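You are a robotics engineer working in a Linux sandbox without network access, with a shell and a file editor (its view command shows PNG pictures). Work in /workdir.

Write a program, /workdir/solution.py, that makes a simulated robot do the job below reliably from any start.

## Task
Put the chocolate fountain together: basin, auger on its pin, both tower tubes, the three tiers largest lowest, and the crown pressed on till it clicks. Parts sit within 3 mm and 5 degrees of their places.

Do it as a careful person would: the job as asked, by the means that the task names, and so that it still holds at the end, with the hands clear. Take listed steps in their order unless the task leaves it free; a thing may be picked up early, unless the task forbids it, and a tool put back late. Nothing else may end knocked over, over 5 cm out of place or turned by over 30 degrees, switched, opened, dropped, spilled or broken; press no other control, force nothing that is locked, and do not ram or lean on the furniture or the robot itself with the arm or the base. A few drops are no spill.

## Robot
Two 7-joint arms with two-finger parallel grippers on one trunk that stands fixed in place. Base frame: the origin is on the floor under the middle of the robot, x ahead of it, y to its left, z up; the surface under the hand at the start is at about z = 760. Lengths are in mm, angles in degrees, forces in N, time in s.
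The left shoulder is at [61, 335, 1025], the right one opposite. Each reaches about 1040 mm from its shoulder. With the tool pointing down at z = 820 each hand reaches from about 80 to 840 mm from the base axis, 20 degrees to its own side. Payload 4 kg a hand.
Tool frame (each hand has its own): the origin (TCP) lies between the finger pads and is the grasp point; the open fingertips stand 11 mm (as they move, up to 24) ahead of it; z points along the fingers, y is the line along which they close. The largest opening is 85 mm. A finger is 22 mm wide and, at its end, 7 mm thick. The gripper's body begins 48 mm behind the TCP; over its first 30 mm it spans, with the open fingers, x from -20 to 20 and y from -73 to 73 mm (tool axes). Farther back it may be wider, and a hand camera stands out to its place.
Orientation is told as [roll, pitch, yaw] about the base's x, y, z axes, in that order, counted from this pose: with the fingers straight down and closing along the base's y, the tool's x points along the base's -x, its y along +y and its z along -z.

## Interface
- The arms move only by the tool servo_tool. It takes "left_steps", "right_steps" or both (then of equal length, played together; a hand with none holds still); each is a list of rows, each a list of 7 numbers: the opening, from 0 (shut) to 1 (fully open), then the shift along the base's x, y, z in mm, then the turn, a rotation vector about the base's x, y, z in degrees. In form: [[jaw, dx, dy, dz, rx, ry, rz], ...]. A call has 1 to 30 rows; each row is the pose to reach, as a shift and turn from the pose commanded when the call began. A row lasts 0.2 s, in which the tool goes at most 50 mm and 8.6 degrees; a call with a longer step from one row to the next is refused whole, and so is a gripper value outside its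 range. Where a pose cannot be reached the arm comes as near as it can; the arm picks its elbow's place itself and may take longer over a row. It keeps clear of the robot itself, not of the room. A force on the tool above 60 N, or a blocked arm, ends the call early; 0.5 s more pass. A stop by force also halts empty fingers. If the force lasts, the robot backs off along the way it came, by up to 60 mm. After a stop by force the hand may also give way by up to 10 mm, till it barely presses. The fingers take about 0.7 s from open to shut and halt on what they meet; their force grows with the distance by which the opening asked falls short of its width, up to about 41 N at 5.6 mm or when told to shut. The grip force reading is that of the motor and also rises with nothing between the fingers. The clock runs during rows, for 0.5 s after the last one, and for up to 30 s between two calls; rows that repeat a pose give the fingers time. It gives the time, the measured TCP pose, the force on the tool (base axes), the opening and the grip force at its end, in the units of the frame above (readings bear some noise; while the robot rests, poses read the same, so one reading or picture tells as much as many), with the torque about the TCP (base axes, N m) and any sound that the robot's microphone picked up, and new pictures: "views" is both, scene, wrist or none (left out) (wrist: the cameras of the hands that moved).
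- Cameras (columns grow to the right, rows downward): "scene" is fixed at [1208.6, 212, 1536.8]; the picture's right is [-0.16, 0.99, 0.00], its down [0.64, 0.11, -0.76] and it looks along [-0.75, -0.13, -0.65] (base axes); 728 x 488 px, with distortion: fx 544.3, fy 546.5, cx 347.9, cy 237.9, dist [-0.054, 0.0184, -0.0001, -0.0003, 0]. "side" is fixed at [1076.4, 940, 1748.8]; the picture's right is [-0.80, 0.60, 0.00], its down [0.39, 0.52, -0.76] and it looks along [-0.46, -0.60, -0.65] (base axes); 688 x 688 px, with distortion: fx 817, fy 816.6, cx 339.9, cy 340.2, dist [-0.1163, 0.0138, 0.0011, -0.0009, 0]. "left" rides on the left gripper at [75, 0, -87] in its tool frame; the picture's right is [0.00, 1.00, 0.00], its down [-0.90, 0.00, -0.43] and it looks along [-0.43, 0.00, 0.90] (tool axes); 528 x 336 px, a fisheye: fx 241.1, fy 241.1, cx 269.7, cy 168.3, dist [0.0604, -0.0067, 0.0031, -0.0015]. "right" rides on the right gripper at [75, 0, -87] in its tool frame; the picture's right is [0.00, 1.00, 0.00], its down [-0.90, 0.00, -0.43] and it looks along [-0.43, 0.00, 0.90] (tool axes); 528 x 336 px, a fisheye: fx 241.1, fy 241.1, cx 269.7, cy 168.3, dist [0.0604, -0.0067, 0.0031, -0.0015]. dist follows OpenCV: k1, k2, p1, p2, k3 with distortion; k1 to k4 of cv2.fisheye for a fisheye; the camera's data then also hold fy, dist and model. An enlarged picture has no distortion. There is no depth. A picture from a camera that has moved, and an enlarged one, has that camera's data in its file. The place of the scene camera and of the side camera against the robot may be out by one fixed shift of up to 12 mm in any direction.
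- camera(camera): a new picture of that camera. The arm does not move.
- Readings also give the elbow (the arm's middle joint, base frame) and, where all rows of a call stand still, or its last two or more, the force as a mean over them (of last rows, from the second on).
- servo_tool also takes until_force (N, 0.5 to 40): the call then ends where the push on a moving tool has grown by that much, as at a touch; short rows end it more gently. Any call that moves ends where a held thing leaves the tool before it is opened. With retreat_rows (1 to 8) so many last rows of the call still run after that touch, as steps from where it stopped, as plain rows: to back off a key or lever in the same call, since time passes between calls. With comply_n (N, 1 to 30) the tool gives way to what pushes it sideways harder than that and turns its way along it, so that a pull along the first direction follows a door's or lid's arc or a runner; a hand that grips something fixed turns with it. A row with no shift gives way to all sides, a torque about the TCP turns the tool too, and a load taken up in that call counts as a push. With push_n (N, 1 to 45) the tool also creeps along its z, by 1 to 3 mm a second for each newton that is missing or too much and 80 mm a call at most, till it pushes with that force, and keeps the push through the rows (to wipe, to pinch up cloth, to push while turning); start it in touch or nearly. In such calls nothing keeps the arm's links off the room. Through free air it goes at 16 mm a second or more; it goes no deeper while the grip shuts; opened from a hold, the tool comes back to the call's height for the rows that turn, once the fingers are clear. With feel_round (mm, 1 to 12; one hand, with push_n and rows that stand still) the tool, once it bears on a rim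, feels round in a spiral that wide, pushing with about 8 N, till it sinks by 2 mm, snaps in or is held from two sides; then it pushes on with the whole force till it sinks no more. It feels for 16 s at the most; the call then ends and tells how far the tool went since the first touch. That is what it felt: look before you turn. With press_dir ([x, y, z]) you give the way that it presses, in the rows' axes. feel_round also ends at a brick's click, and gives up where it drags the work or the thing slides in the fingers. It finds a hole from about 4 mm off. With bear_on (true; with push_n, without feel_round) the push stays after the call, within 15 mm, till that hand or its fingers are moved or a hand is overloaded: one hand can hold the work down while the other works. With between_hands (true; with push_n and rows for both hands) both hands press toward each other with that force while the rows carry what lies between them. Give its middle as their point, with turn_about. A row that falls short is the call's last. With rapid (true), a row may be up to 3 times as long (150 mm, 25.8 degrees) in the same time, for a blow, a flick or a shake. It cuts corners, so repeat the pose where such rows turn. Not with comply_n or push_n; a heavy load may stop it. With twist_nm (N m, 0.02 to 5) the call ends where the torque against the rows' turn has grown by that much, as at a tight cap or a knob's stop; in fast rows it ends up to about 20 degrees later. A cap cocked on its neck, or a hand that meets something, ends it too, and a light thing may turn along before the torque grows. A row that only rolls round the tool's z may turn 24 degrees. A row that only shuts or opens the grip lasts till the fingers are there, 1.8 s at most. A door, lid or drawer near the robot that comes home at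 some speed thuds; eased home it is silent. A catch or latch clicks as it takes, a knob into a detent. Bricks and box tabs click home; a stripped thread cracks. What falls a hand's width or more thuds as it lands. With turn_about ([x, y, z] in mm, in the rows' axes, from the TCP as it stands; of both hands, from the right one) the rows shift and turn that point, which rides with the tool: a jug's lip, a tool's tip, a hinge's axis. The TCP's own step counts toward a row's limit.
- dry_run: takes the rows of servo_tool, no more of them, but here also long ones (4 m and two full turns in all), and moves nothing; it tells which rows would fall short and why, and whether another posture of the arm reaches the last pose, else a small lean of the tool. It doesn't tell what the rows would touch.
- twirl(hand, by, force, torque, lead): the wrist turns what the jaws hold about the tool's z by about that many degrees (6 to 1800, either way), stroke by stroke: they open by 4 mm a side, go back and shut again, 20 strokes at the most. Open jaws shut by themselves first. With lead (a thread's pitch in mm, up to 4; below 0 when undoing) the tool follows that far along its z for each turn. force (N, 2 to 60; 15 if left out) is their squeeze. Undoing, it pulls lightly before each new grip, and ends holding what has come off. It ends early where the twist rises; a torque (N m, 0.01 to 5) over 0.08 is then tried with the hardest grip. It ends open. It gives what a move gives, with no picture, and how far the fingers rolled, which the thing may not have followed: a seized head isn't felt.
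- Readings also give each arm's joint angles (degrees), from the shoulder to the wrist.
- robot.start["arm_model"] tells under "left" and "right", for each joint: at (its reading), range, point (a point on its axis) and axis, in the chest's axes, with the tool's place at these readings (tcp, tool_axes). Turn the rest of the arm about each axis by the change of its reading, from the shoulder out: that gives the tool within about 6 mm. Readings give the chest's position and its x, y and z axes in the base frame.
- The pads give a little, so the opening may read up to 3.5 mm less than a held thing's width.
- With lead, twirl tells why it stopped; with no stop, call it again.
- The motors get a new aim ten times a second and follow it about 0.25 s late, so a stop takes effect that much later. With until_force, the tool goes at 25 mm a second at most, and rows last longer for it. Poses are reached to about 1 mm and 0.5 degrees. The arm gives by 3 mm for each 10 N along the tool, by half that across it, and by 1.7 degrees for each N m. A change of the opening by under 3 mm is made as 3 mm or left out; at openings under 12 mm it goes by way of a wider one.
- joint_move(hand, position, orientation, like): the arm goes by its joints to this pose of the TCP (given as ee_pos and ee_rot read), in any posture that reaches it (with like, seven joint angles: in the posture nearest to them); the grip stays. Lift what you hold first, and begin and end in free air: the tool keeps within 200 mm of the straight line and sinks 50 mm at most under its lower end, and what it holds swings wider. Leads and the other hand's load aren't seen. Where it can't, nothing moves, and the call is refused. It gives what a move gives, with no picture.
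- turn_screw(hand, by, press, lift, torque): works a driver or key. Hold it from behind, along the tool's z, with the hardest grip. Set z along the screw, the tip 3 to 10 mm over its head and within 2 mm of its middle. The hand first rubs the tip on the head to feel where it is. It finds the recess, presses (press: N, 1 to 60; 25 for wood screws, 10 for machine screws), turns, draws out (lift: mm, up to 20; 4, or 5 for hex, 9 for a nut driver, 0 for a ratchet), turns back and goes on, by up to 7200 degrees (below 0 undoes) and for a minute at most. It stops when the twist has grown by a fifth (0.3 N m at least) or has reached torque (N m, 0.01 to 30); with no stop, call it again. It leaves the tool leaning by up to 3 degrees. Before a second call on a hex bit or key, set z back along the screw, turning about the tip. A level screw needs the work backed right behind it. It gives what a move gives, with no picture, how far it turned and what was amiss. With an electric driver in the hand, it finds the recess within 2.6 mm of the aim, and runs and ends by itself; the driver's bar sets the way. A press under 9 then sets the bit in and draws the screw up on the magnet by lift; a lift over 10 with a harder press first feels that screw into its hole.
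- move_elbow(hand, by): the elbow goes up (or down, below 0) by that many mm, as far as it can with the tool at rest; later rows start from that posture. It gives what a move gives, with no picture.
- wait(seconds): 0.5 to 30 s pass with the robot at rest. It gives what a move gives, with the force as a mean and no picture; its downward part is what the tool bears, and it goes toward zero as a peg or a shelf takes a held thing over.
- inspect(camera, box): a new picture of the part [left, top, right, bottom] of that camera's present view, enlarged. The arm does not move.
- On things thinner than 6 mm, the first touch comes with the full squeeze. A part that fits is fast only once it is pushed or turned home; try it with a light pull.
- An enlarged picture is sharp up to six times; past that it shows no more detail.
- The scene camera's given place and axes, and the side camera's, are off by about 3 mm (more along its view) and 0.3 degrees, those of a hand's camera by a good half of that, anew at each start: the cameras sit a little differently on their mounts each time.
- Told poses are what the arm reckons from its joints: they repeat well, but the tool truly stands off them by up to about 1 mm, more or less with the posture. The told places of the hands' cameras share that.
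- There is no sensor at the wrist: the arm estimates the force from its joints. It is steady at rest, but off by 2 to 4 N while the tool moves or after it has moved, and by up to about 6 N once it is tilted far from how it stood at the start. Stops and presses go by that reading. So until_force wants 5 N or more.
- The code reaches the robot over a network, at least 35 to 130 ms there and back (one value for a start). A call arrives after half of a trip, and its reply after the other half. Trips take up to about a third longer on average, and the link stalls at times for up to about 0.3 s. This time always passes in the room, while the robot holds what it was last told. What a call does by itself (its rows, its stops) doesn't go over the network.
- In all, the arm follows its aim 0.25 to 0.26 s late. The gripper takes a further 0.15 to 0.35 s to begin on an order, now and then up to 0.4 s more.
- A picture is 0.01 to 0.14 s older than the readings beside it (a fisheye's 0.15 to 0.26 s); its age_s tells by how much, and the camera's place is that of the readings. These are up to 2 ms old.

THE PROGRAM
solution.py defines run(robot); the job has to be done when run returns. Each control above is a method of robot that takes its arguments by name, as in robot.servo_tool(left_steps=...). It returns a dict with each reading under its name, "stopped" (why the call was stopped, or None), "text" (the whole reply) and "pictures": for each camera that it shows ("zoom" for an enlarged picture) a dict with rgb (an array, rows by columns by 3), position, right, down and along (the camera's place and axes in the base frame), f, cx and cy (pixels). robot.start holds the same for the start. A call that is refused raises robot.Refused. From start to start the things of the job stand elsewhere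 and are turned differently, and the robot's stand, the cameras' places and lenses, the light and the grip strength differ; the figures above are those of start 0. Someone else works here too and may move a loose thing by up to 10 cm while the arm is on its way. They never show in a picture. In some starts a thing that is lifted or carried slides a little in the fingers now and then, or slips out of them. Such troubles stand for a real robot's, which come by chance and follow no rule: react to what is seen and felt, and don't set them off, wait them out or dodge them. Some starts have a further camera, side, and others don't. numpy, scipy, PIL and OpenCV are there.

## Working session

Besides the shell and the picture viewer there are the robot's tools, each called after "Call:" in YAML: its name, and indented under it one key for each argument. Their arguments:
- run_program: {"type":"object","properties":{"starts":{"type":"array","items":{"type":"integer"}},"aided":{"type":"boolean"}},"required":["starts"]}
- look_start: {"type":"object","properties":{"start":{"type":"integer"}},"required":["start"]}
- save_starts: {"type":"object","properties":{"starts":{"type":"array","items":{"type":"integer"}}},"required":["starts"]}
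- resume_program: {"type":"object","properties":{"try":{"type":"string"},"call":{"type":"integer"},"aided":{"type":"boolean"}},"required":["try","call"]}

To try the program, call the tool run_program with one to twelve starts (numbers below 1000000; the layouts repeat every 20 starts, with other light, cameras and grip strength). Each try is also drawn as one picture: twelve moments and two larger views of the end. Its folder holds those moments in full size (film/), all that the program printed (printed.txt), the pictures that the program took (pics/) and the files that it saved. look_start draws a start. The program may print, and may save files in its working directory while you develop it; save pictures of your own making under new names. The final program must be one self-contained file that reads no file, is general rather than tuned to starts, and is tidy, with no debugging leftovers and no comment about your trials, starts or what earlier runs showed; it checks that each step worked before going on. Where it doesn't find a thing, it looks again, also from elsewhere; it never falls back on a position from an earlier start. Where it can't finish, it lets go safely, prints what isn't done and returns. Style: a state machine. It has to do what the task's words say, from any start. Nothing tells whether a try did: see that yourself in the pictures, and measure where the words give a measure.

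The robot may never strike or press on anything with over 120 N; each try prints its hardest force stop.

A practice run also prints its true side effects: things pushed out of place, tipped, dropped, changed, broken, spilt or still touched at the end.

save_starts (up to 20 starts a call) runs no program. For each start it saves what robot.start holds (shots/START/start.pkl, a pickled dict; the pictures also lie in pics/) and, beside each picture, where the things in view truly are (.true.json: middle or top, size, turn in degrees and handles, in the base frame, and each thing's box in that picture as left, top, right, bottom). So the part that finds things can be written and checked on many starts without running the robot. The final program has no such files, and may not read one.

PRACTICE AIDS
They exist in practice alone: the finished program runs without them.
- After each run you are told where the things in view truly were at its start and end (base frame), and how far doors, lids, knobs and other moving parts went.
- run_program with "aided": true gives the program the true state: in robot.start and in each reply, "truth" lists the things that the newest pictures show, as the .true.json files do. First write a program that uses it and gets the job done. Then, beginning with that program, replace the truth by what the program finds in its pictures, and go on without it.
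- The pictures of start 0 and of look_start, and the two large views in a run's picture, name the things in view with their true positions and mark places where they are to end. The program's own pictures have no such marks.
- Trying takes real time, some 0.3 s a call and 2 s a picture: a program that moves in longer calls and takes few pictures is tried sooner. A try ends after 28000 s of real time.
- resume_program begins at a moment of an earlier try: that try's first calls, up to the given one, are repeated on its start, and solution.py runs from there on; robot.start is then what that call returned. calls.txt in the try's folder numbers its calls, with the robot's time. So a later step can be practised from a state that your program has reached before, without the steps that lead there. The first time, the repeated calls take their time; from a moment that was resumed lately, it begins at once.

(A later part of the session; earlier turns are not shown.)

```bash
cd /workdir; ls; ls runs | tail -15; grep -v "   measure" runs/037_start120/log.txt | head -150
```

```text
__pycache__
dev
pics
runs
shots
solution.py
src
start0
036_start125
036_start126
036_start127
036_start128
036_start129
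037_start120
037_start130
037_start131
037_start132
037_start133
037_start134
037_start135
037_start136
037_start137
037_start138
survey basin t=0.0 #0
   find_base chocolate f m=0.78 mid=[504.57  69.1  802.56] tilt=0.0 moved=[0.57 1.1  0.56]
   <genexpr> chocolate f m=0.80 mid=[504.72  68.34 801.98] tilt=0.0 moved=[ 0.15 -0.75 -0.02]
   <genexpr> chocolate f m=0.75 mid=[504.56  68.85 802.28] tilt=0.0 moved=[-0.01 -0.25  0.28]
   <genexpr> chocolate f m=0.68 mid=[507.75  71.26 803.46] tilt=0.0 moved=[3.19 2.17 1.46]
   <genexpr> chocolate f m=0.75 mid=[505.15  70.16 802.06] tilt=0.0 moved=[0.58 1.06 0.06]
   <genexpr> chocolate f m=0.86 mid=[504.57  69.09 802.18] tilt=0.0 moved=[ 0.   -0.01  0.18]
   calibrate left [504.96  69.41 759.82] [ 75.79   0.03 -87.28] 0.1
   <genexpr> chocolate f m=0.81 mid=[505.32  70.05 803.12] tilt=0.0 moved=[0.75 0.95 1.12]
   <genexpr> chocolate f m=0.80 mid=[505.21  69.69 802.62] tilt=0.0 moved=[0.64 0.59 0.62]
   <genexpr> chocolate f m=0.72 mid=[504.36  69.2  802.04] tilt=0.0 moved=[-0.21  0.1   0.04]
   <genexpr> chocolate f m=0.74 mid=[503.15  69.85 803.05] tilt=0.0 moved=[-1.41  0.76  1.05]
   <genexpr> chocolate f m=0.85 mid=[503.53  71.34 802.84] tilt=0.0 moved=[-1.03  2.25  0.84]
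   calibrate right [504.1   70.26 760.12] [ 75.85   0.21 -86.95] 0.0
   find_spin auger m=0.63 mid=[567.03 -75.84 841.81] tilt=0.0 moved=[-0.06  0.25 -0.09]
   find_spin ? m=0.93 mid=[567.04 -75.84 841.81] tilt=0.0 moved=[0. 0. 0.]
approach basin t=313.0 #135
   plan left (31, 4, 0, 0, 0, 0, 0) 53.0  [-15.  45. -28.  99.  29.  44.  47.] [ 11.  45. -34.  88.  28.  55.  67.] 0 23
   still_there fountain ba m=0.87 mid=[534.22 305.76 777.74] tilt=0.0 moved=[-1.64 -0.19 -0.41]
   still_there fountain ba m=0.85 mid=[534.21 307.15 777.62] tilt=0.0 moved=[-0.01  1.39 -0.12]
   still_there fountain ba m=0.87 mid=[533.77 308.01 777.87] tilt=0.0 moved=[-0.44  0.86  0.25]
   check_tower chocolate f m=0.43 mid=[503.27  71.07 802.27] tilt=0.0 moved=[-1.25  1.24  0.27]
   check_grip fountain ba m=0.77 mid=[503.99  70.31 887.23] tilt=0.1 moved=[-0.23  0.06  0.36]
   check_grip fountain ba m=0.77 mid=[503.99  70.31 887.22] tilt=0.1 moved=[2.39 4.63 1.31]
   #166 servo_tool [504.1, 69.5, 838.1] F [0.2, -2.0, -2.0] w 30.7 ['stopped in row 7 (left hand): touch']
   lowered -0.3 [  9.6  45.7 -35.6  88.4  30.3  55.6  65.5]
   verify fountain ba m=0.87 mid=[504.29  67.95 827.39] tilt=0.2 moved=[-0.24 -1.88 -0.61]
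approach auger t=371.5 #175
   plan right (8, 122, 0, 0, 0, 0, 0) 30.0  [ 11.  44. -30.  70.  22.  71.  24.] [ 29.  46. -31.  55.  22.  83.   6.] 0 5
   still_there auger m=0.57 mid=[567.17 -76.86 841.79] tilt=0.0 moved=[ 0.14 -1.02 -0.03]
   still_there auger m=0.63 mid=[567.46 -76.75 841.69] tilt=0.0 moved=[ 0.29  0.11 -0.1 ]
   still_there auger m=0.63 mid=[567.4  -76.41 841.84] tilt=0.0 moved=[-0.07  0.34  0.15]
   check_tower fountain ba m=0.61 mid=[509.04  67.24 828.79] tilt=0.2 moved=[ 4.75 -0.71  1.4 ]
   check_grip auger m=0.62 mid=[504.89  70.77 943.2 ] tilt=0.1 moved=[0.55 0.53 2.56]
   check_grip auger m=0.61 mid=[505.04  71.02 943.96] tilt=0.2 moved=[11.56 19.56 -1.18]
   #205 servo_tool [508.7, 65.8, 991.3] F [2.5, 1.5, 0.9] w 8.1 ['stopped in row 3 (right hand): touch']
   #207 servo_tool [508.9, 66.8, 991.5] F [-0.3, 0.1, 7.3] w 7.5 ['the right tool went since the first touch: [0.3, 0.6, 0.0]']
   #208 servo_tool [509.0, 67.3, 991.5] F [0.3, 2.9, 0.3] w 7.5 ['stopped in row 2 (right hand): touch']
   #212 servo_tool [508.6, 66.5, 991.5] F [2.7, 0.0, -1.3] w 7.5 ['stopped in row 3 (right hand): touch']
   #216 servo_tool [507.7, 67.2, 991.5] F [1.7, 0.0, -0.4] w 7.5 ['stopped in row 2 (right hand): touch']
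   #220 servo_tool [509.0, 66.2, 991.5] F [0.3, 1.2, 0.9] w 7.5 ['stopped in row 3 (right hand): touch']
   #224 servo_tool [508.7, 66.6, 991.4] F [2.8, 1.0, 0.5] w 7.5 ['stopped in row 3 (right hand): touch']
   #228 servo_tool [509.0, 66.5, 991.1] F [1.1, 1.6, -2.3] w 7.5 ['stopped in row 3 (right hand): touch']
   #232 servo_tool [507.8, 66.0, 991.5] F [2.5, 1.1, 0.5] w 7.5 ['stopped in row 3 (right hand): touch']
   #236 servo_tool [508.9, 66.1, 973.6] F [2.1, 1.3, 1.2] w 7.5 ['stopped in row 5 (right hand): touch']
   lowered 2.5 [ 29.3  46.  -28.5  55.1  19.8  82.8  35.3]
   #239 servo_tool [509.8, 65.7, 1003.9] F [0.8, 0.4, -2.7] w 21.6 ['heard: thud']
   verify auger m=0.09 mid=[505.47  68.79 896.21] tilt=2.3 moved=[-3.55  1.61  0.21]
auger: it does not sit in its place
recover auger t=480.5 #245
survey auger t=480.5 #245
   find_base fountain ba m=0.86 mid=[504.52  68.02 828.16] tilt=0.0 moved=[0.52 0.02 0.16]
   search_tower auger m=0.15 mid=[505.48  70.52 899.16] tilt=1.6 moved=[0.96 2.5  3.16]
approach auger t=735.3 #336
   plan right (8, 134, -60, 0, 3, 0, 0) 30.0  [-23.  49. -41. 114.   6.  15.  66.] [ 51.  43. -30.  97.  86.  80.  47.] 244 250
   still_there auger m=0.59 mid=[515.45 -75.1  771.89] tilt=89.6 moved=[-0.39  0.04  0.08]
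   still_there auger m=0.60 mid=[515.98 -74.84 772.13] tilt=89.6 moved=[0.53 0.26 0.24]
   #346 servo_tool [492.2, -167.4, 827.4] F [-0.3, -0.1, -0.2] w 29.6 ['stopped in row 2 (right hand): touch']
auger: the fingers met something on their way down to it
recover auger t=780.8 #346
survey auger t=783.0 #347
   find_base fountain ba m=0.86 mid=[505.18  68.31 827.83] tilt=0.0 moved=[ 1.18  0.31 -0.17]
approach auger t=1043.7 #441
   plan left (22, 105, 90, 0, 8, 0, 0) 32.0 ASIDE [599.5 299.5 775.5] [ 25.  58. -33.  70.  29.  60.  60.] [ -9.  47. -34.  98.  35.  46.  93.] 277 287
   still_there auger m=0.55 mid=[526.29 -43.18 773.51] tilt=87.2 moved=[ 0.74 -2.79  0.09]
   still_there auger m=0.57 mid=[526.05 -42.06 773.61] tilt=87.2 moved=[-0.23  1.12  0.1 ]
   still_there auger m=0.57 mid=[526.34 -41.95 773.6 ] tilt=87.2 moved=[ 0.29  0.11 -0.01]
   #464 servo_tool [525.3, 223.9, 794.3] F [0.5, -1.2, 0.3] w 22.1 ['stopped in row 6 (left hand): touch']
survey auger t=1122.1 #468
   find_base fountain ba m=0.86 mid=[504.57  67.97 828.08] tilt=0.0 moved=[ 0.57 -0.03  0.08]
approach auger t=1322.8 #559
   plan left (22, 105, 90, 0, 8, 0, 0) 44.0 ASIDE [599.5 299.5 775.5] [ -8.  46. -34. 100.  36.  45.  91.] [ -9.  47. -34.  98.  35.  46.  93.] 1 4
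   still_there auger m=0.56 mid=[541.48 248.12 771.55] tilt=90.6 moved=[-0.85 -0.27 -0.38]
   still_there auger m=0.56 mid=[541.68 249.7  770.94] tilt=90.6 moved=[ 0.2   1.58 -0.61]
   still_there auger m=0.56 mid=[541.81 250.79 770.95] tilt=90.6 moved=[0.13 1.09 0.01]
   #581 servo_tool [525.1, 223.6, 786.4] F [-0.7, 0.7, 0.8] w 22.1 ['stopped in row 6 (left hand): touch']
survey auger t=1389.5 #585
   find_base fountain ba m=0.86 mid=[504.86  68.09 828.05] tilt=0.0 moved=[0.86 0.09 0.05]
   search_tower auger m=0.18 mid=[508.13  70.43 904.91] tilt=1.1 moved=[3.27 2.34 8.91]
approach auger t=1647.4 #678
   plan left (22, 75, 90, 0, 8, 0, 0) 44.0 ASIDE [595.  300.  775.5] [-11.  49. -34.  93.  33.  49.  98.] [-22.  47. -40. 101.  41.  47. 141.] 73 77
   still_there auger m=0.55 mid=[553.4  245.11 772.12] tilt=89.0 moved=[0.17 0.   0.02]
   still_there auger m=0.62 mid=[552.67 246.66 772.26] tilt=89.0 moved=[-0.73  1.55  0.14]
   still_there auger m=0.59 mid=[552.68 246.43 772.14] tilt=89.0 moved=[ 0.01 -0.23 -0.12]
   #700 servo_tool [519.6, 299.4, 788.7] F [-0.1, -0.8, 1.1] w 22.4 ['stopped in row 6 (left hand): touch']
survey auger t=1716.3 #704
   find_base fountain ba m=0.86 mid=[504.64  67.82 828.02] tilt=0.0 moved=[ 0.64 -0.18  0.02]
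approach auger t=1896.7 #789
   plan left (8, 135, 75, 0, 6, 0, 0) 30.0  [-16.  35. -30. 129.  79.  19.  98.] [-25.  62. -41.  81. -36.  75. 124.] 0 11
   still_there auger m=0.53 mid=[523.9  296.09 771.1 ] tilt=90.0 moved=[-2.22  0.97 -0.28]
   still_there auger m=0.63 mid=[524.05 297.94 770.29] tilt=90.0 moved=[ 0.15  1.85 -0.81]
   still_there auger m=0.62 mid=[524.26 298.49 770.47] tilt=90.0 moved=[0.21 0.55 0.18]
   check_tower fountain ba m=0.72 mid=[503.48  71.29 828.02] tilt=0.0 moved=[-1.15  3.47  0.02]
   check_grip auger m=0.63 mid=[504.62  68.46 939.9 ] tilt=0.7 moved=[-0.04 -0.03 -0.82]
   check_grip auger m=0.64 mid=[504.61  68.49 939.53] tilt=0.8 moved=[ -9.74 -24.69  -6.72]
   #818 servo_tool [511.5, 84.7, 984.1] F [-0.1, -1.6, 0.4] w 7.5 ['stopped in row 3 (left hand): touch']
   #820 servo_tool [511.4, 85.5, 965.9] F [-0.3, -1.7, 4.9] w 8.1 ['the left tool went since the first touch: [0.0, 0.9, -0.7]']
   #821 servo_tool [511.7, 85.7, 965.9] F [1.4, -2.4, -0.8] w 8.1 ['stopped in row 1 (left hand): touch']
   lowered -0.8 [-32.8  73.9 -65.5  79.8 -13.   68.1 106.4]
   verify auger m=0.68 mid=[503.99  69.52 896.72] tilt=0.4 moved=[-0.64  1.7   0.72]
approach wide tube t=2000.2 #830
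   plan right (38, 52, 45, -11, 0, 0, 0) 60.0  [-42.  55. -53. 119. -16.  14.  97.] [ -5.  55. -45.  85. -14.  43.  92.] 0 15
   still_there wide tower  m=0.80 mid=[ 493.04 -156.83  798.69] tilt=0.0 moved=[-0.17  0.38  0.46]
   still_there wide tower  m=0.82 mid=[ 493.75 -157.03  798.92] tilt=0.0 moved=[ 0.71 -0.19  0.22]
   still_there wide tower  m=0.79 mid=[ 494.   -156.82  798.83] tilt=0.0 moved=[ 0.25  0.2  -0.08]
   check_tower fountain ba m=0.59 mid=[508.87  67.6  829.35] tilt=0.0 moved=[ 4.23 -0.21  1.35]
   check_grip wide tower  m=0.66 mid=[ 503.88   67.31 1029.44] tilt=0.6 moved=[ 0.21 -0.27  0.41]
   check_grip wide tower  m=0.66 mid=[ 503.88   67.32 1029.43] tilt=0.6 moved=[-1.43  5.72 -0.59]
   #859 servo_tool [511.3, 59.4, 902.7] F [1.4, 1.0, 1.4] w 38.0 ['stopped in row 21 (right hand): touch']
   #861 servo_tool [507.7, 62.2, 891.2] F [0.3, -0.1, 0.5] w 38.0 ['the right tool went since the first touch: [-3.7, 3.1, -11.6]', 'stopped in row 2 (right hand): it sank and bears again, or is held from two sides']
   #862 servo_tool [507.6, 62.0, 891.2] F [-0.1, -0.8, 1.3] w 38.0 ['stopped in row 2 (right hand): touch']
   lowered 1.4 [ -1.3  52.4 -39.2  84.6 -19.2  44.8  94.9]
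   verify wide tower  m=0.77 mid=[504.7   69.74 852.52] tilt=0.1 moved=[-4.16  2.13  1.52]
wide tube: it does not sit in its place
recover wide tube t=2076.8 #870
survey wide tube t=2076.8 #870
   find_base fountain ba m=0.74 mid=[505.11  68.43 828.13] tilt=0.0 moved=[1.11 0.43 0.13]
   search_tower wide tower  m=0.63 mid=[506.05  68.02 851.84] tilt=0.3 moved=[ 0.94 -0.4   0.84]
   verify wide tower  m=0.66 mid=[506.38  67.77 852.49] tilt=0.3 moved=[ 1.27 -0.66  1.49]
approach narrow tube t=2301.4 #966
   plan right (31, 57, 0, 0, 0, 0, 0) 53.0  [-25.  36. -28. 103.  23.  46.  45.] [ 28.  47. -32.  58.  23.  81.  35.] 0 21
   still_there narrow towe m=0.80 mid=[ 502.54 -375.39  804.55] tilt=0.0 moved=[-0.17 -0.34  0.14]
   still_there narrow towe m=0.78 mid=[ 503.04 -375.15  804.82] tilt=0.0 moved=[0.5  0.24 0.27]
   still_there narrow towe m=0.73 mid=[ 502.99 -374.88  804.75] tilt=0.0 moved=[-0.05  0.27 -0.07]
   check_tower fountain ba m=0.65 mid=[508.48  68.05 829.38] tilt=0.0 moved=[ 3.37 -0.38  1.38]
   check_grip narrow towe m=0.62 mid=[ 505.04   67.97 1035.01] tilt=0.2 moved=[0.55 0.18 0.36]
   check_grip narrow towe m=0.62 mid=[ 505.04   68.01 1035.09] tilt=0.2 moved=[ 0.55  5.62 -0.47]
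   #995 servo_tool [505.6, 68.2, 956.5] F [1.0, 0.5, 0.3] w 31.2 ['stopped in row 14 (right hand): touch']
   lowered 1.6 [ 27.6  47.3 -33.5  57.6  24.3  80.9  34.4]
   verify narrow towe m=0.80 mid=[504.8   68.96 920.76] tilt=0.1 moved=[-0.31  0.53  1.76]
approach large tier t=2359.3 #1003
   plan left (46, 22, 45, -11, 0, 0, 0) 68.0  [-58.  66. -33.  68. -11.  70. 118.] [-25.  48. -47. 104. -21.  33.  98.] 0 55
   still_there large fount m=0.70 mid=[567.24 525.79 779.37] tilt=0.0 moved=[ 0.06  1.32 -0.02]
   still_there large fount m=0.75 mid=[565.97 526.6  779.38] tilt=0.0 moved=[-1.27  0.81  0.02]
   still_there large fount m=0.76 mid=[565.79 526.38 779.02] tilt=0.0 moved=[-0.18 -0.23 -0.36]
   check_tower fountain ba m=0.77 mid=[503.1   70.82 828.1 ] tilt=0.0 moved=[-2.01  2.4   0.1 ]
   check_grip large fount m=0.83 mid=[ 505.32   70.4  1005.69] tilt=3.7 moved=[-0.19  1.71 -3.95]
   check_grip large fount m=0.83 mid=[ 505.32   70.31 1005.26] tilt=3.9 moved=[-0.19  0.56 -4.72]
   #1034 servo_tool [505.4, 70.6, 931.9] F [1.3, -0.1, -0.4] w 43.7 ['stopped in row 13 (left hand): touch']
   #1036 servo_tool [508.2, 69.6, 896.6] F [0.8, -1.0, -1.4] w 43.7 ['the left tool went since the first touch: [2.2, -1.9, -35.2]', 'stopped in row 2 (left hand): it sank and bears again, or is held from two sides']
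   #1037 servo_tool [508.1, 69.5, 896.6] F [0.1, -0.9, 0.2] w 43.7 ['stopped in row 2 (left hand): touch']
   lowered 0.6 [-19.5  44.1 -41.3 101.5 -23.6  36.9  97.6]
   verify large fount m=0.72 mid=[505.01  67.36 865.69] tilt=0.2 moved=[-0.1  -1.07 -0.31]
approach medium tier t=2440.9 #1046
   plan right (38, 20, 45, -11, 0, 0, 0) 60.0  [-30.  61. -53. 116.  -4.  14.  91.] [ -7.  46. -47.  96. -17.  29.  80.] 0 29
   still_there medium foun m=0.69 mid=[451.1  -70.8  780.71] tilt=0.0 moved=[-0.23 -0.32  0.05]
   still_there medium foun m=0.68 mid=[451.99 -70.34 780.7 ] tilt=0.0 moved=[ 0.89  0.45 -0.01]
   still_there medium foun m=0.70 mid=[451.99 -70.3  781.02] tilt=0.0 moved=[-0.    0.04  0.32]
   check_tower fountain ba m=0.69 mid=[508.52  68.24 829.06] tilt=0.0 moved=[ 3.41 -0.19  1.06]
   check_grip medium foun m=0.78 mid=[ 505.14   68.61 1011.51] tilt=0.5 moved=[-0.32 -0.08  0.49]
```

```bash
cd /workdir; cat src/7_job.py
```

```text
# ---------------------------------------------------------------------------- the job

def rests(shape):
    """Sets of poses in which a loose part may be found."""
    if not shape.slender:
        return [[standing()]]
    return [[standing(), standing(TABLE + STAND)], [lying(shape, yaw) for yaw in range(0, 360, 10)]]


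def measure(view, shape, guess, others, reach=8):
    """The pose of a loose part near the guess, and how many times over it matches well enough."""
    middle = shape.middle(guess)
    spins = range(0, 360, 20) if shape is AUGER else [0]
    if guess.upright:
        levels = [TABLE, TABLE + STAND] if shape.slender else [TABLE]
        poses = [Pose([*middle[:2], level]) for level in levels]
        spread, enough = [1.5, 1.5, 0.5, 0, 0, 10 * (shape is AUGER)], 0.45
    else:
        poses = [lying(shape, bearing(guess.z) + turn + end).shifted(middle * [1, 1, 0])
                 for turn in range(-8, 9, 4) for end in (0, 180)]
        spread, enough = [1.5, 1.5, 0.5, 0.5, 0.5, 3], 0.26
    guesses = [pose.spun(spin) for pose in poses for spin in spins]
    pose, match = fit([view], shape, guesses, level_grid(reach), spread, others, np.eye(3))
    return pose, match / enough


def measure_fallen(views, shape, place, others):
    """The pose of a part that lies in any way near the place (a shift from the table's origin), and its match."""
    guesses = [pose.shifted(place) for pose in any_way(shape, 9, range(0, 360, 90 if shape is AUGER else 360))]
    found = []
    for view in views:
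        rough, _ = fit([view], shape, guesses, grid(*np.eye(3)[:2], 18, 1.5), [2, 2, 3, 5, 5, 15], others, tries=15)
        along_sight = np.outer(np.arange(-15, 40), unit(view.camera.p - rough.p))
        found.append(fit(views, shape, [rough], along_sight, [1.5, 1.5, 1.5, 3, 3, 10], others))
    pose, match = max(found, key=lambda entry: entry[1])
    gap = pose.to_world(shape.surface)[:, 2].min() - TABLE
    return pose.shifted(-UP * gap * (gap < 2.5)), match * (gap > -5)


class Job:
    """The state machine: each state is a method that returns the next one."""

    TRIES = 7                   # for each part

    def __init__(self, robot):
        self.arms = {side: Arm(robot, side) for side in SIDE}
        self.room = Room()
        self.todo = list(PARTS)
        self.tries = self.descents = 0
        self.surveys = []       # the views of each
        self.axis = None        # the base's foot
        self.pin = None         # its pose, turned as its square pin is, when that was last measured
        self.arm = self.plan = self.held = self.picked_at = None
        self.watching = False   # whether the other hand has the tower in view

    def run(self):
        state = self.survey
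        while state:
            try:
                state = state()
            except Trouble as trouble:
                print(f'{self.part.name if self.todo else "end"}: {trouble}')
                if isinstance(trouble, NoWay) and self.picked_at is not None:
                    self.room.blocked.append(self.picked_at)
                self.tries += 1
                state = self.recover if self.tries < self.TRIES + 2 else None
        print('Not done: ' + ', '.join(part.name for part in self.todo) if self.todo else 'The fountain is together.')

    @property
    def part(self):
        return self.todo[0]

    @property
    def built(self):
        return [part for part in PARTS if part not in self.todo]

    @property
    def watcher(self):
        return next(arm for arm in self.arms.values() if arm is not self.arm)

    @property
    def clicked(self):
        return self.part.shape is CROWN and any('snap' in arm.sounds for arm in self.arms.values())

    def on_axis(self, point):
        return np.hypot(*(point - self.axis)[:2]) < 20

    def seat_of(self, part, yaw=0.0):
        return Pose(self.axis + UP * part.seat, rotation([0, 0, yaw]))

    def set_axis(self, point):
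        self.axis = np.array([point[0], point[1], TABLE])
        self.room.things['base'] = (BASE, Pose(self.axis))
        self.room.things.update({part.name: (part.shape, self.seat_of(part)) for part in self.built})

    # ------------------------------------------------------------------ looking

    def park(self, arm, watching=False):
        """Takes the hand out of the way, or only so far aside that it has the tower in view."""
        sign = SIDE[arm.side]
        if watching:
            arm.fly(*arm.lookout(self.axis + UP * 70, (50, 42), -sign * np.array([60, 75, 90])))
        else:
            arm.fly(Pose([280, 560 * sign, 1100], hand_axes(30 * sign)))

    def use(self, arm, *poses):
        """Gives the work at these poses to this arm. The other watches the tower, unless that is in the way."""
        points = [pose.p - back * pose.z for pose in poses for back in (0, WRIST)]
        watching = self.axis is not None and all(SIDE[arm.side] * (self.axis - point)[1] < 140 for point in points)
        if arm is not self.arm or watching != self.watching:
            self.arm, self.watching = arm, None
            self.park(self.watcher, watching)
            self.watching = watching
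        return arm

    def arm_for(self, point):
        middle = 0 if self.axis is None else self.axis[1] / 2
        return self.arms['left' if point[1] > middle + 20 else 'right']

    def close_look(self, shape, pose, arm=None, yaws=range(0, 360, 30), margin=22):
        middle = shape.middle(pose)
        arm = arm or self.arm_for(middle)
        lookout, posture = arm.lookout(middle, (20, 35, 50), yaws)
        self.use(arm, lookout).fly(lookout, posture)
        return arm.look_at(shape, pose, margin)

    def survey(self):
        """Looks over the whole table, from other places each time, and finds what is still loose."""
        self.arm, views = None, []
        offset = np.array([(0, 0), (-35, 50), (30, -50)][self.tries % 3])
        for side, arm in self.arms.items():
            self.use(arm).set_jaw(85)
            for x, y, yaw, lean in ((350, 450, 30, 0), (350, 150, 10, 0), (560, 170, 10, -15), (560, 450, 30, -15),
                                    (660, 310, 20, -20), (560, 450, 180, 0), (560, 150, 180, 0)):
                arm.fly(Pose([x + offset[0], (y + offset[1]) * SIDE[side], 1085], hand_axes(yaw * SIDE[side], lean)))
                views.append((arm, arm.look()))
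        self.find_base(Survey([view for _, view in views]))
        for arm, view in views:
            view.camera = view.hand @ arm.mount
        self.surveys.append([view for _, view in views])
        survey = Survey(self.surveys[-1])
        self.find_parts(survey)
        survey.layers.clear()
        self.room.take_hull(survey)
        if self.part.name not in self.room.things:
            return self.search_tower
        return self.search_table if self.tries and not self.room.things[self.part.name][1].upright else self.approach

    def search_tower(self):
        """Looks for the part on the tower, in its seat or caught higher up."""
        part = self.part
        spins = self.pin.yaw + np.arange(0, 360, 30) if part.shape is AUGER else [0]
        guesses = [self.seat_of(part, spin).shifted(UP * rise)
                   for rise in np.arange(0, self.clear_of_tower() + 2, 3) for spin in spins]
        view = self.close_look(part.shape, guesses[len(guesses) // 2])
        pose, match = fit([view], part.shape, guesses, level_grid(3), [1.5, 1.5, 2, 3, 3, 10],
                          self.room.others(part.name))
        if match < 0.42:
            return self.search_table
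        self.room.things[part.name] = (part.shape, pose)
        return self.verify if self.seated(pose) else self.approach

    def changed_places(self):
        """Where the part may have fallen, on the table or in the basin: rough poses with their levels, best first."""
        if self.part.name in self.room.things:
            yield self.room.things.pop(self.part.name)[1], 0
        shape, now, before = self.part.shape, Survey(self.surveys[-1]), Survey(self.surveys[0])
        places = []
        for level in (0, PARTS[0].seat + 3)[:1 + shape.slender]:
            poses = [pose.shifted(UP * level) for pose in any_way(shape, 15)]
            for score, pose in now.candidates(shape, poses, 12, before):
                middle = shape.middle(pose)
                beyond_base = np.hypot(*(middle - self.axis)[:2]) - BASE.radius
                free = beyond_base > min(shape.radius, shape.height / 2) and not self.room.taken(middle, 'basin')
                if beyond_base < 0 if level else free:
                    places.append((score, pose, level))
        yield from (place[1:] for place in sorted(places, key=lambda place: -place[0])[:4])

    def search_table(self):
        """Looks from three sides at the places that have changed most, for the part in whichever way it has fallen."""
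        shape, best, best_match = self.part.shape, None, 0.27
        for guess, level in self.changed_places():
            views = []
            for yaw in (0, 120, 240):
                with suppress(NoWay):
                    views.append(self.close_look(shape, guess, yaws=yaw + np.array([-30, 0, 30]), margin=35))
            if len(views) > 1:
                place = shape.middle(guess) * [1, 1, 0] + UP * level
                pose, match = measure_fallen(views, shape, place, self.room.others())
                if match > best_match:
                    best, best_match = pose, match
            if best_match > 0.38:
                break
        if best is None:
            raise Trouble('it is nowhere to be seen')
        self.room.things[self.part.name] = (shape, best)
        self.room.take_hull(Survey(self.surveys[-1]))
        return self.approach

    def find_base(self, survey):
        shape, level = (BASIN, PARTS[0].seat) if self.built else (BASE, 0)
        for _, guess in survey.candidates(shape, [standing(TABLE + level)], 3):
            tower = [(part.shape, guess.shifted(UP * (part.seat - level))) for part in self.built[1:]]
            pose, match = fit([self.close_look(shape, guess)], shape, [guess], level_grid(8), [2, 2, 3, 0, 0, 0], tower)
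            if match > 0.5:
                self.set_axis(pose.p)
                if self.pin is None or (len(self.built) < 2 and np.linalg.norm(self.axis - self.pin.p) > 5):
                    pins = [self.calibrate(arm, shape, level) for arm in self.arms.values()]
                    self.set_axis(np.mean([pin.p for pin in pins], 0))
                    self.pin = Pose(self.axis, rotation([0, 0, square_mean([pin.yaw for pin in pins], 1)]))
                return
        if len(self.built) != 1:
            raise Trouble('the base is nowhere to be seen')
        self.todo.insert(0, PARTS[0])       # with nothing on it yet, the basin may have come off again
        self.find_base(survey)

    def calibrate(self, arm, shape, level):
        """Finds how the camera truly sits on the hand, and the base's pose, from views all round it or its basin."""
        self.use(arm)
        mark, views = Pose(self.axis + UP * level), []
        for yaw, slant, distance in ((0, 20, 330), (0, 20, 230), (90, -30, 270), (180, 20, 230), (270, 10, 330)):
            yaws = (yaw + np.array([0, 20, 40])) * SIDE[arm.side]
            pose, posture = arm.lookout(self.axis + UP * 60, (slant, slant + 15), yaws, distance)
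            arm.fly(pose, posture)
            arm.move(pose, until_force=10)
            views.append(arm.look_at(shape, mark, 8))
        error, mark, agreed = mount_error(views, shape, mark)
        if not agreed:
            raise Trouble('the views of the base do not agree')
        arm.mount = arm.mount.nudged(error)
        for view in views:
            view.camera = view.hand @ arm.mount
        base = mark.shifted(-UP * level)
        pins = [fit([view], PIN, [base.spun(yaw) for yaw in range(0, 90, 10)],
                    grid(*np.eye(3)[:2], 1, 0.5), [0.5, 0.5, 0, 0, 0, 6]) for view in views]
        return base.spun(square_mean([pin.yaw for pin, _ in pins], [match for _, match in pins]))

    def find_parts(self, survey):
        """Goes over the likely places with a close look at each, until every loose part is found."""
        for part in self.todo:
            self.room.things.pop(part.name, None)
        seen = []
        for count in (2, 6):
            for kind in (0, 1):
                likely = [(score, part, pose) for part in self.todo if part.name not in self.room.things
                          for poses in rests(part.shape)[kind:kind + 1]
                          for score, pose in survey.candidates(part.shape, poses, count + 2)]
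                for score, part, guess in sorted(likely, key=lambda entry: -entry[0]):
                    middle = part.shape.middle(guess)
                    faint = score < (0.42, 0.8)[kind] - 0.04 * (count - 2)
                    tried = any(k == kind and np.hypot(*(middle - point)[:2]) < 6 for k, point in seen)
                    if not (faint or tried or part.name in self.room.things or self.room.taken(middle)):
                        seen.append((kind, middle))
                        self.identify(part.shape, guess)

    def identify(self, shape, guess):
        """Notes which of the missing parts, if any, is at the guess."""
        try:
            view = self.close_look(shape, guess)
        except Trouble:
            return
        middle = shape.middle(guess)
        found = []
        for part in self.todo:
            if part.name not in self.room.things and (guess.upright or part.shape.slender):
                near = Pose(middle - guess.z * part.shape.height / 2, guess.axes)
                found.append((*measure(view, part.shape, near, self.room.others()), part))
        pose, match, part = max(found, key=lambda entry: entry[1])
        if match > 1:
            if part.shape is AUGER and pose.upright:
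                pose = self.find_spin(pose)
            self.room.things[part.name] = (part.shape, pose)

    def find_spin(self, auger):
        """The standing auger's pose, turned as the end of its flight shows when seen from its own side."""
        for _ in range(2):
            try:
                view = self.close_look(AUGER, auger, yaws=auger.yaw + np.array([172, 180, 188]))
            except Trouble:
                break
            before, _ = fit([view], AUGER, [auger], level_grid(3), [1.5, 1.5, 0.5, 0, 0, 0], self.room.others())
            turned = [before.spun(spin) for spin in range(-60, 61, 3)]
            after, match = fit([view], FLIGHT_END, turned, level_grid(0), [0.1, 0.1, 0, 0, 0, 3])
            auger = after if match > 0.5 else before
            if before.gap_to(auger)[1] < 12:
                break
        return auger

    def still_there(self, arm):
        """Measures the part afresh from where the hand is, and gives the pose in which to take it."""
        shape, pose = self.room.things[self.part.name]
        lies = shape.slender and not pose.upright
        middle = Pose(shape.middle(pose))
< truncated lines 294-295 >
...  pose, match = fit([arm.look_at(shape, pose)], shape, guesses, level_grid(5),
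                          [1.5, 1.5, 0.5, 0, 0, 2 * lies], self.room.others(self.part.name), np.eye(3))
        if match < (0.33 if pose.upright else 0.2):
            raise Trouble('it is no longer where it was')
        self.room.things[self.part.name] = (shape, pose)
        return pose @ self.plan.hand

    # ------------------------------------------------------------------ taking a part

    def cheapest(self, grips, goals_for, rise):
        """The best plan of both arms; one that reaches over into the other's half counts for less."""
        near = self.arm_for(self.room.things[self.part.name][1].p)
        plans = [plan for arm in self.arms.values()
                 for plan in plans_for(arm, self.part, grips, self.room, goals_for, rise)]
        return min(plans, key=lambda plan: plan.cost + 60 * (plan.arm is not near), default=None)

    def choose_plan(self):
        """Straight to the tower if there is room for the grip which that takes, and else to a free spot first."""
        part = self.part
        pose = self.room.things[part.name][1]
        grips = part.grips if pose.upright else part.side_grips
        seats = [self.seat_of(part, self.pin.yaw + yaw) for yaw in range(0, 360, 90 if part.shape is AUGER else 15)]
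        plan = self.cheapest(grips, lambda hand: seats, self.clear_of_tower() + 25)
        if (plan is None or plan.cramped > 60) and not self.on_axis(pose.p) and self.tries < self.TRIES:
            spots = self.room.free_spots(part, 0 if pose.upright else part.tipping)
            aside = spots and self.cheapest(grips + part.spare_grips,
                                            lambda hand: [hand_uppermost(spot, hand) for spot in spots], 40)
            if aside and (plan is None or aside.cramped + 30 < plan.cramped):
                plan, aside.aside = aside, True
        if plan is None:
            raise Trouble('neither hand can take it')
        return plan

    def approach(self):
        """Chooses hand and grip, and brings the open hand to just above the part."""
        if self.part.name not in self.room.things:
            return self.survey
        self.plan = self.choose_plan()
        shape, pose = self.room.things[self.part.name]
        pick = self.picked_at = pose @ self.plan.hand
        arm = self.use(self.plan.arm, pick, self.plan.goal @ self.plan.hand)
        arm.fly(pick, self.plan.pick_posture)
        arm.set_jaw(85)
        if arm.view().shows(pose.to_world(shape.surface)).mean() > 0.5:
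            pick = self.still_there(arm)
        arm.move(pick.shifted(70 * way_out(pose, pick)), step=25)
        return self.grasp

    def grasp(self):
        arm, grip = self.arm, self.plan.grip
        pick = self.still_there(arm)
        arm.set_jaw(self.plan.opening)
        arm.move(pick.shifted(45 * way_out(self.room.things[self.part.name][1], pick)))
        if arm.slide(pick, 10, until_force=7) and arm.pose.gap_to(pick)[0] > 2.5:
            self.room.blocked.append(pick)
            raise Trouble('the fingers met something on their way down to it')
        if arm.pose.gap_to(self.still_there(arm))[0] > 4:
            raise Trouble('it is not between the fingers')
        arm.set_jaw(0)
        self.descents = 0
        self.held, self.picked_at = arm.pose.inverse() @ self.room.things[self.part.name][1], arm.pose
        if abs(arm.opening - grip.width) > 4:
            raise Trouble(f'the fingers hold {arm.opening:.0f} mm and not {grip.width:.0f}')
        return self.carry

    def holds(self):
        self.arm.settle()
        return self.arm.opening > self.plan.grip.width - 5

    def load(self):
        """Points all over the hand and what it holds, in the tool frame."""
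        return np.vstack([hand_points(self.plan.grip.width), self.held.to_world(self.part.shape.surface)])

    def hand_for(self, rise, turn=0):
        """The hand's pose that holds the part that far over its seat."""
        return self.seat_of(self.part, self.plan.goal.yaw + turn).shifted(UP * rise) @ self.held.inverse()

    def clear_of_tower(self):
        """How far over its seat the part is clear of the tower's top."""
        return max([BASE.height] + [part.seat + part.shape.height for part in self.built]) - self.part.seat

    def transport(self, goal, then, posture):
        """Takes the held part across to the goal, from where the hand can go on to the next."""
        arm, load, name = self.arm, self.load(), self.part.name
        way = self.room.way_across(arm, goal, load, name, self.where_to_climb(goal))
        if arm.can_follow([*way, goal, then]):
            arm.move(*way, step=30)
        else:
            up, *_, over = self.room.way_across(arm, goal, load, name, floor=CEILING - 60)
            arm.move(up, step=30)
            arm.swing(over, posture, load)
        arm.move(goal, step=20)

    def where_to_climb(self, goal):
        """The last share of the way to the goal at which the held part is over the bare table."""
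        shape = self.part.shape
        start, end = (shape.middle(hand @ self.held) * [1, 1, 0] for hand in (self.arm.pose, goal))
        shares = np.linspace(0, 1, 21)
        patch = np.vstack([circle(radius, TABLE + level)[0] for radius in (5, shape.radius) for level in (10, 80)])
        gaps = self.room.clearances((start + shares[:, None] * (end - start))[:, None] + patch, self.part.name)
        return max(shares[gaps.min(1) > 25], default=0.0)

    def lift_off_tower(self):
        if self.on_axis(self.arm.pose.to_world(self.held.p)):
            self.arm.back_off(max(0, self.clear_of_tower() + 25 - self.height_over_seat()))

    def set_down(self):
        """Lowers the held part until it stands on something, and lets go of it."""
        arm = self.arm
        drop = (arm.pose @ self.held).to_world(self.part.shape.surface)[:, 2].min() - TABLE
        arm.slide(arm.pose.shifted(-UP * (drop + 10)), 8, until_force=6)
        self.room.things[self.part.name] = (self.part.shape, arm.pose @ self.held)
        self.let_go()

    def carry(self):
        """Lifts the part, out from under what may overhang it, and takes it to the tower or the free spot."""
        arm = self.arm
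        self.lift_off_tower()
        lifted = arm.pose.shifted(UP * (20 if (arm.pose @ self.held).upright else 8))
        shift = self.room.way_up(lifted, self.load(), self.part.name)
        arm.move(lifted, lifted.shifted(shift) if shift.any() else lifted.shifted(UP * 20), step=8)
        self.picked_at = self.picked_at.shifted(shift)
        if self.plan.aside:
            goal = self.plan.goal @ self.held.inverse()
            self.transport(goal.shifted(UP * 30), goal, self.plan.place_posture)
            self.set_down()
            self.tries += 1
            return self.approach if self.plan.goal.upright else self.survey
        self.transport(self.hand_for(self.clear_of_tower() + 25), self.hand_for(-8), self.plan.place_posture)
        return self.line_up

    # ------------------------------------------------------------------ putting it on

    def side_view(self, shape, pose):
        """What the other hand sees of the shape, past the working hand."""
        view = self.watcher.look_at(shape, pose)
        view.in_the_way.append((self.arm.pose, self.arm.opening))
        return view

    def check_tower(self):
        """Has the other hand see that the tower is still there, follows it, and tells how far off that hand sees it."""
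        name = 'basin' if self.built else 'base'
        shape, pose = self.room.things[name]
        others = self.room.others(name, self.part.name) + [(self.part.shape, self.arm.pose @ self.held)]
        found, match = fit([self.side_view(shape, pose)], shape, [pose], level_grid(8), [2, 2, 0.5, 0, 0, 0], others)
        if match < 0.2:
            raise Trouble('the tower is no longer where it was')
        if np.linalg.norm(found.p - pose.p) < 4:
            return found.p - pose.p
        self.set_axis(found.p)
        return np.zeros(3)

    def check_grip(self, error):
        """Sees with both hands' cameras how the part sits in the fingers now."""
        arm, shape = self.arm, self.part.shape
        pads, pose = arm.pose @ Pose(self.plan.grip.point), arm.pose @ self.held
        views = [arm.look_at(shape, pose), self.side_view(shape, pose)]
        views[1].camera, views[1].doubt = views[1].camera.shifted(-error), 0.7
        plane, spread = (arm.pose.axes[:, 0], arm.pose.z), [1.5, 0.7, 1.5, 0.3, 1.5, 2]
        swung = [pads.nudged([0, 0, 0, 0, tilt, 0]) @ pads.inverse() @ pose for tilt in range(-24, 25, 4)]
        firm = fit(views, shape, [pose], grid(*plane, 1), spread, axes=arm.pose.axes)
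        slid = fit(views, shape, swung, grid(*plane, 12, 1.2), spread, axes=arm.pose.axes)
        pose, match = slid if slid[1] > firm[1] + 0.04 else firm
        if match < 0.3:
            raise Trouble('it sits badly in the fingers')
        self.held = arm.pose.inverse() @ pose

    def check_hold(self):
        if not self.holds():
            raise Trouble('it has slipped out of the fingers')

    def line_up(self):
        self.use(self.arm)
        self.check_hold()
        self.check_grip(self.check_tower())
        self.arm.move(self.hand_for(self.clear_of_tower() + 8), step=15)
        return self.lower

    def height_over_seat(self):
        return self.arm.pose.to_world(self.held.p)[2] - self.seat_of(self.part).p[2]

    def sink(self):
        """Lets the part down until it meets something, and tells whether that is its seat."""
        self.arm.slide(self.arm.pose.shifted(-UP * (self.height_over_seat() + 8)), 8, until_force=8)
        self.check_hold()
        return self.height_over_seat() < 3.5 or self.clicked

    def feel_round(self):
        self.arm.play([self.arm.row(self.arm.pose)] * 2, push_n=9, feel_round=4, press_dir=[0, 0, -1])
        return self.sink()

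    def turn_onto_pin(self):
        """Tries the auger's socket on the square pin at one turn after another."""
        for turn in (7, -7, 14, -14, 21, -21, 28, -28, 35, -35, 42, -42):
            self.arm.back_off(4)
            self.arm.move(self.hand_for(self.height_over_seat(), turn))
            if self.sink():
                return True
        return False

    def lower(self):
        """Lets the part down, feels for the way on where it stops too soon, and else lifts it for a new look."""
        last_resort = self.turn_onto_pin if self.part.shape is AUGER else self.feel_round
        if self.sink() or self.feel_round() or last_resort():
            return self.release
        self.descents += 1
        if self.descents == 3:
            raise Trouble(f'it stops {self.height_over_seat():.0f} mm short of its seat')
        self.lift_off_tower()
        return self.line_up

    def let_go(self):
        arm, upright = self.arm, (self.arm.pose @ self.held).upright
        arm.set_jaw(max(arm.opening, self.plan.grip.width) + (14 if upright else 30))
        self.held = None
        if not upright:
            arm.draw_out(50)
        arm.back_off(30)

    def release(self):
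        self.room.things[self.part.name] = (self.part.shape, self.arm.pose @ self.held)
        self.let_go()
        self.arm.move(self.arm.pose.shifted(UP * max(self.clear_of_tower(), 10)), step=20)
        return self.verify

    def seated(self, pose):
        off = pose.p - self.seat_of(self.part).p
        return np.hypot(*off[:2]) < 4 and abs(off[2]) < 3.5 and angle_between(pose.z, UP) < 4

    def verify(self):
        """Looks whether the part sits in its place."""
        part, arm = self.part, self.arm
        seat = self.seat_of(part, self.room.things[part.name][1].yaw)
        arm.rise()
        arm.set_jaw(85)
        view = self.close_look(part.shape, seat, arm)
        pose, match = fit([view], part.shape, [seat], level_grid(3), [1.5, 1.5, 2, 1.5, 1.5, 3],
                          self.room.others(part.name))
        self.room.things[part.name] = (part.shape, pose)
        if match < 0.3 or not self.seated(pose):
            raise Trouble('it does not sit in its place')
        return self.press if part.shape is CROWN and not self.clicked else self.next_part

    def press(self):
        """Lays the fingers flat across the crown and presses, a little harder each time, till it clicks."""
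        crown = Pose(self.room.things[self.part.name][1].p)
        poses = [crown @ FLAT_ON_CROWN.hand(spin) for spin in range(0, 360, 15)]
        crowding = self.room.crowding(poses, hand_points(FLAT_ON_CROWN.width), self.part.name)
        ways = []
        for arm in self.arms.values():
            postures, costs = arrivals(arm, poses, 130)
            costs += crowding + abs(postures - arm.joints).max(1) / 100 + 20 * (arm is not self.arm)
            ways.append((costs.min(), arm, poses[costs.argmin()], postures[costs.argmin()]))
        _, arm, pose, posture = min(ways, key=lambda way: way[0])
        self.use(arm, pose).fly(pose, posture)
        arm.set_jaw(FLAT_ON_CROWN.width)
        arm.move(pose.shifted(UP * 15), step=25)
        if not arm.slide(pose.shifted(-UP * 16), 4, until_force=8):
            raise Trouble('the fingers do not meet it')
        for force in (15, 25, 35, 45):
            if not self.clicked:
                arm.play([arm.row(arm.pose)] * 12, push_n=force, press_dir=[0, 0, -1])
        for _ in range(3):
            if not self.clicked and arm.force[2] < 52:
                arm.slide(arm.pose.shifted(-UP * 1.5), 0.5)
        arm.back_off(40)
        if not self.clicked:
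            raise Trouble('it has not clicked')
        return self.verify

    def next_part(self):
        self.todo.pop(0)
        self.tries = 0
        for arm in self.arms.values():
            arm.sounds = ''
        return self.approach if self.todo else self.finish

    # ------------------------------------------------------------------ ending and mending

    def take_back(self):
        """Brings the held part back over where it was taken, if the hand can get there."""
        arm = self.arm
        try:
            if np.hypot(*(arm.pose.p - self.picked_at.p)[:2]) > 5:
                self.lift_off_tower()
                self.transport(self.picked_at.shifted(UP * 30), self.picked_at, self.plan.pick_posture)
        except Trouble as trouble:
            print(f'{self.part.name}: {trouble}')

    def recover(self):
        """Frees the hand, putting back what it holds, and starts over on the part or gives up."""
        if self.held is not None and self.holds():
            self.take_back()
            self.set_down()
        elif self.held is not None:
            self.let_go()
        for arm in self.arms.values():
            arm.rise()
        return self.survey if self.todo and self.tries < self.TRIES else self.finish

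    def finish(self):
        for arm in self.arms.values():
            self.park(arm)


def run(robot):
    Job(robot).run()
```

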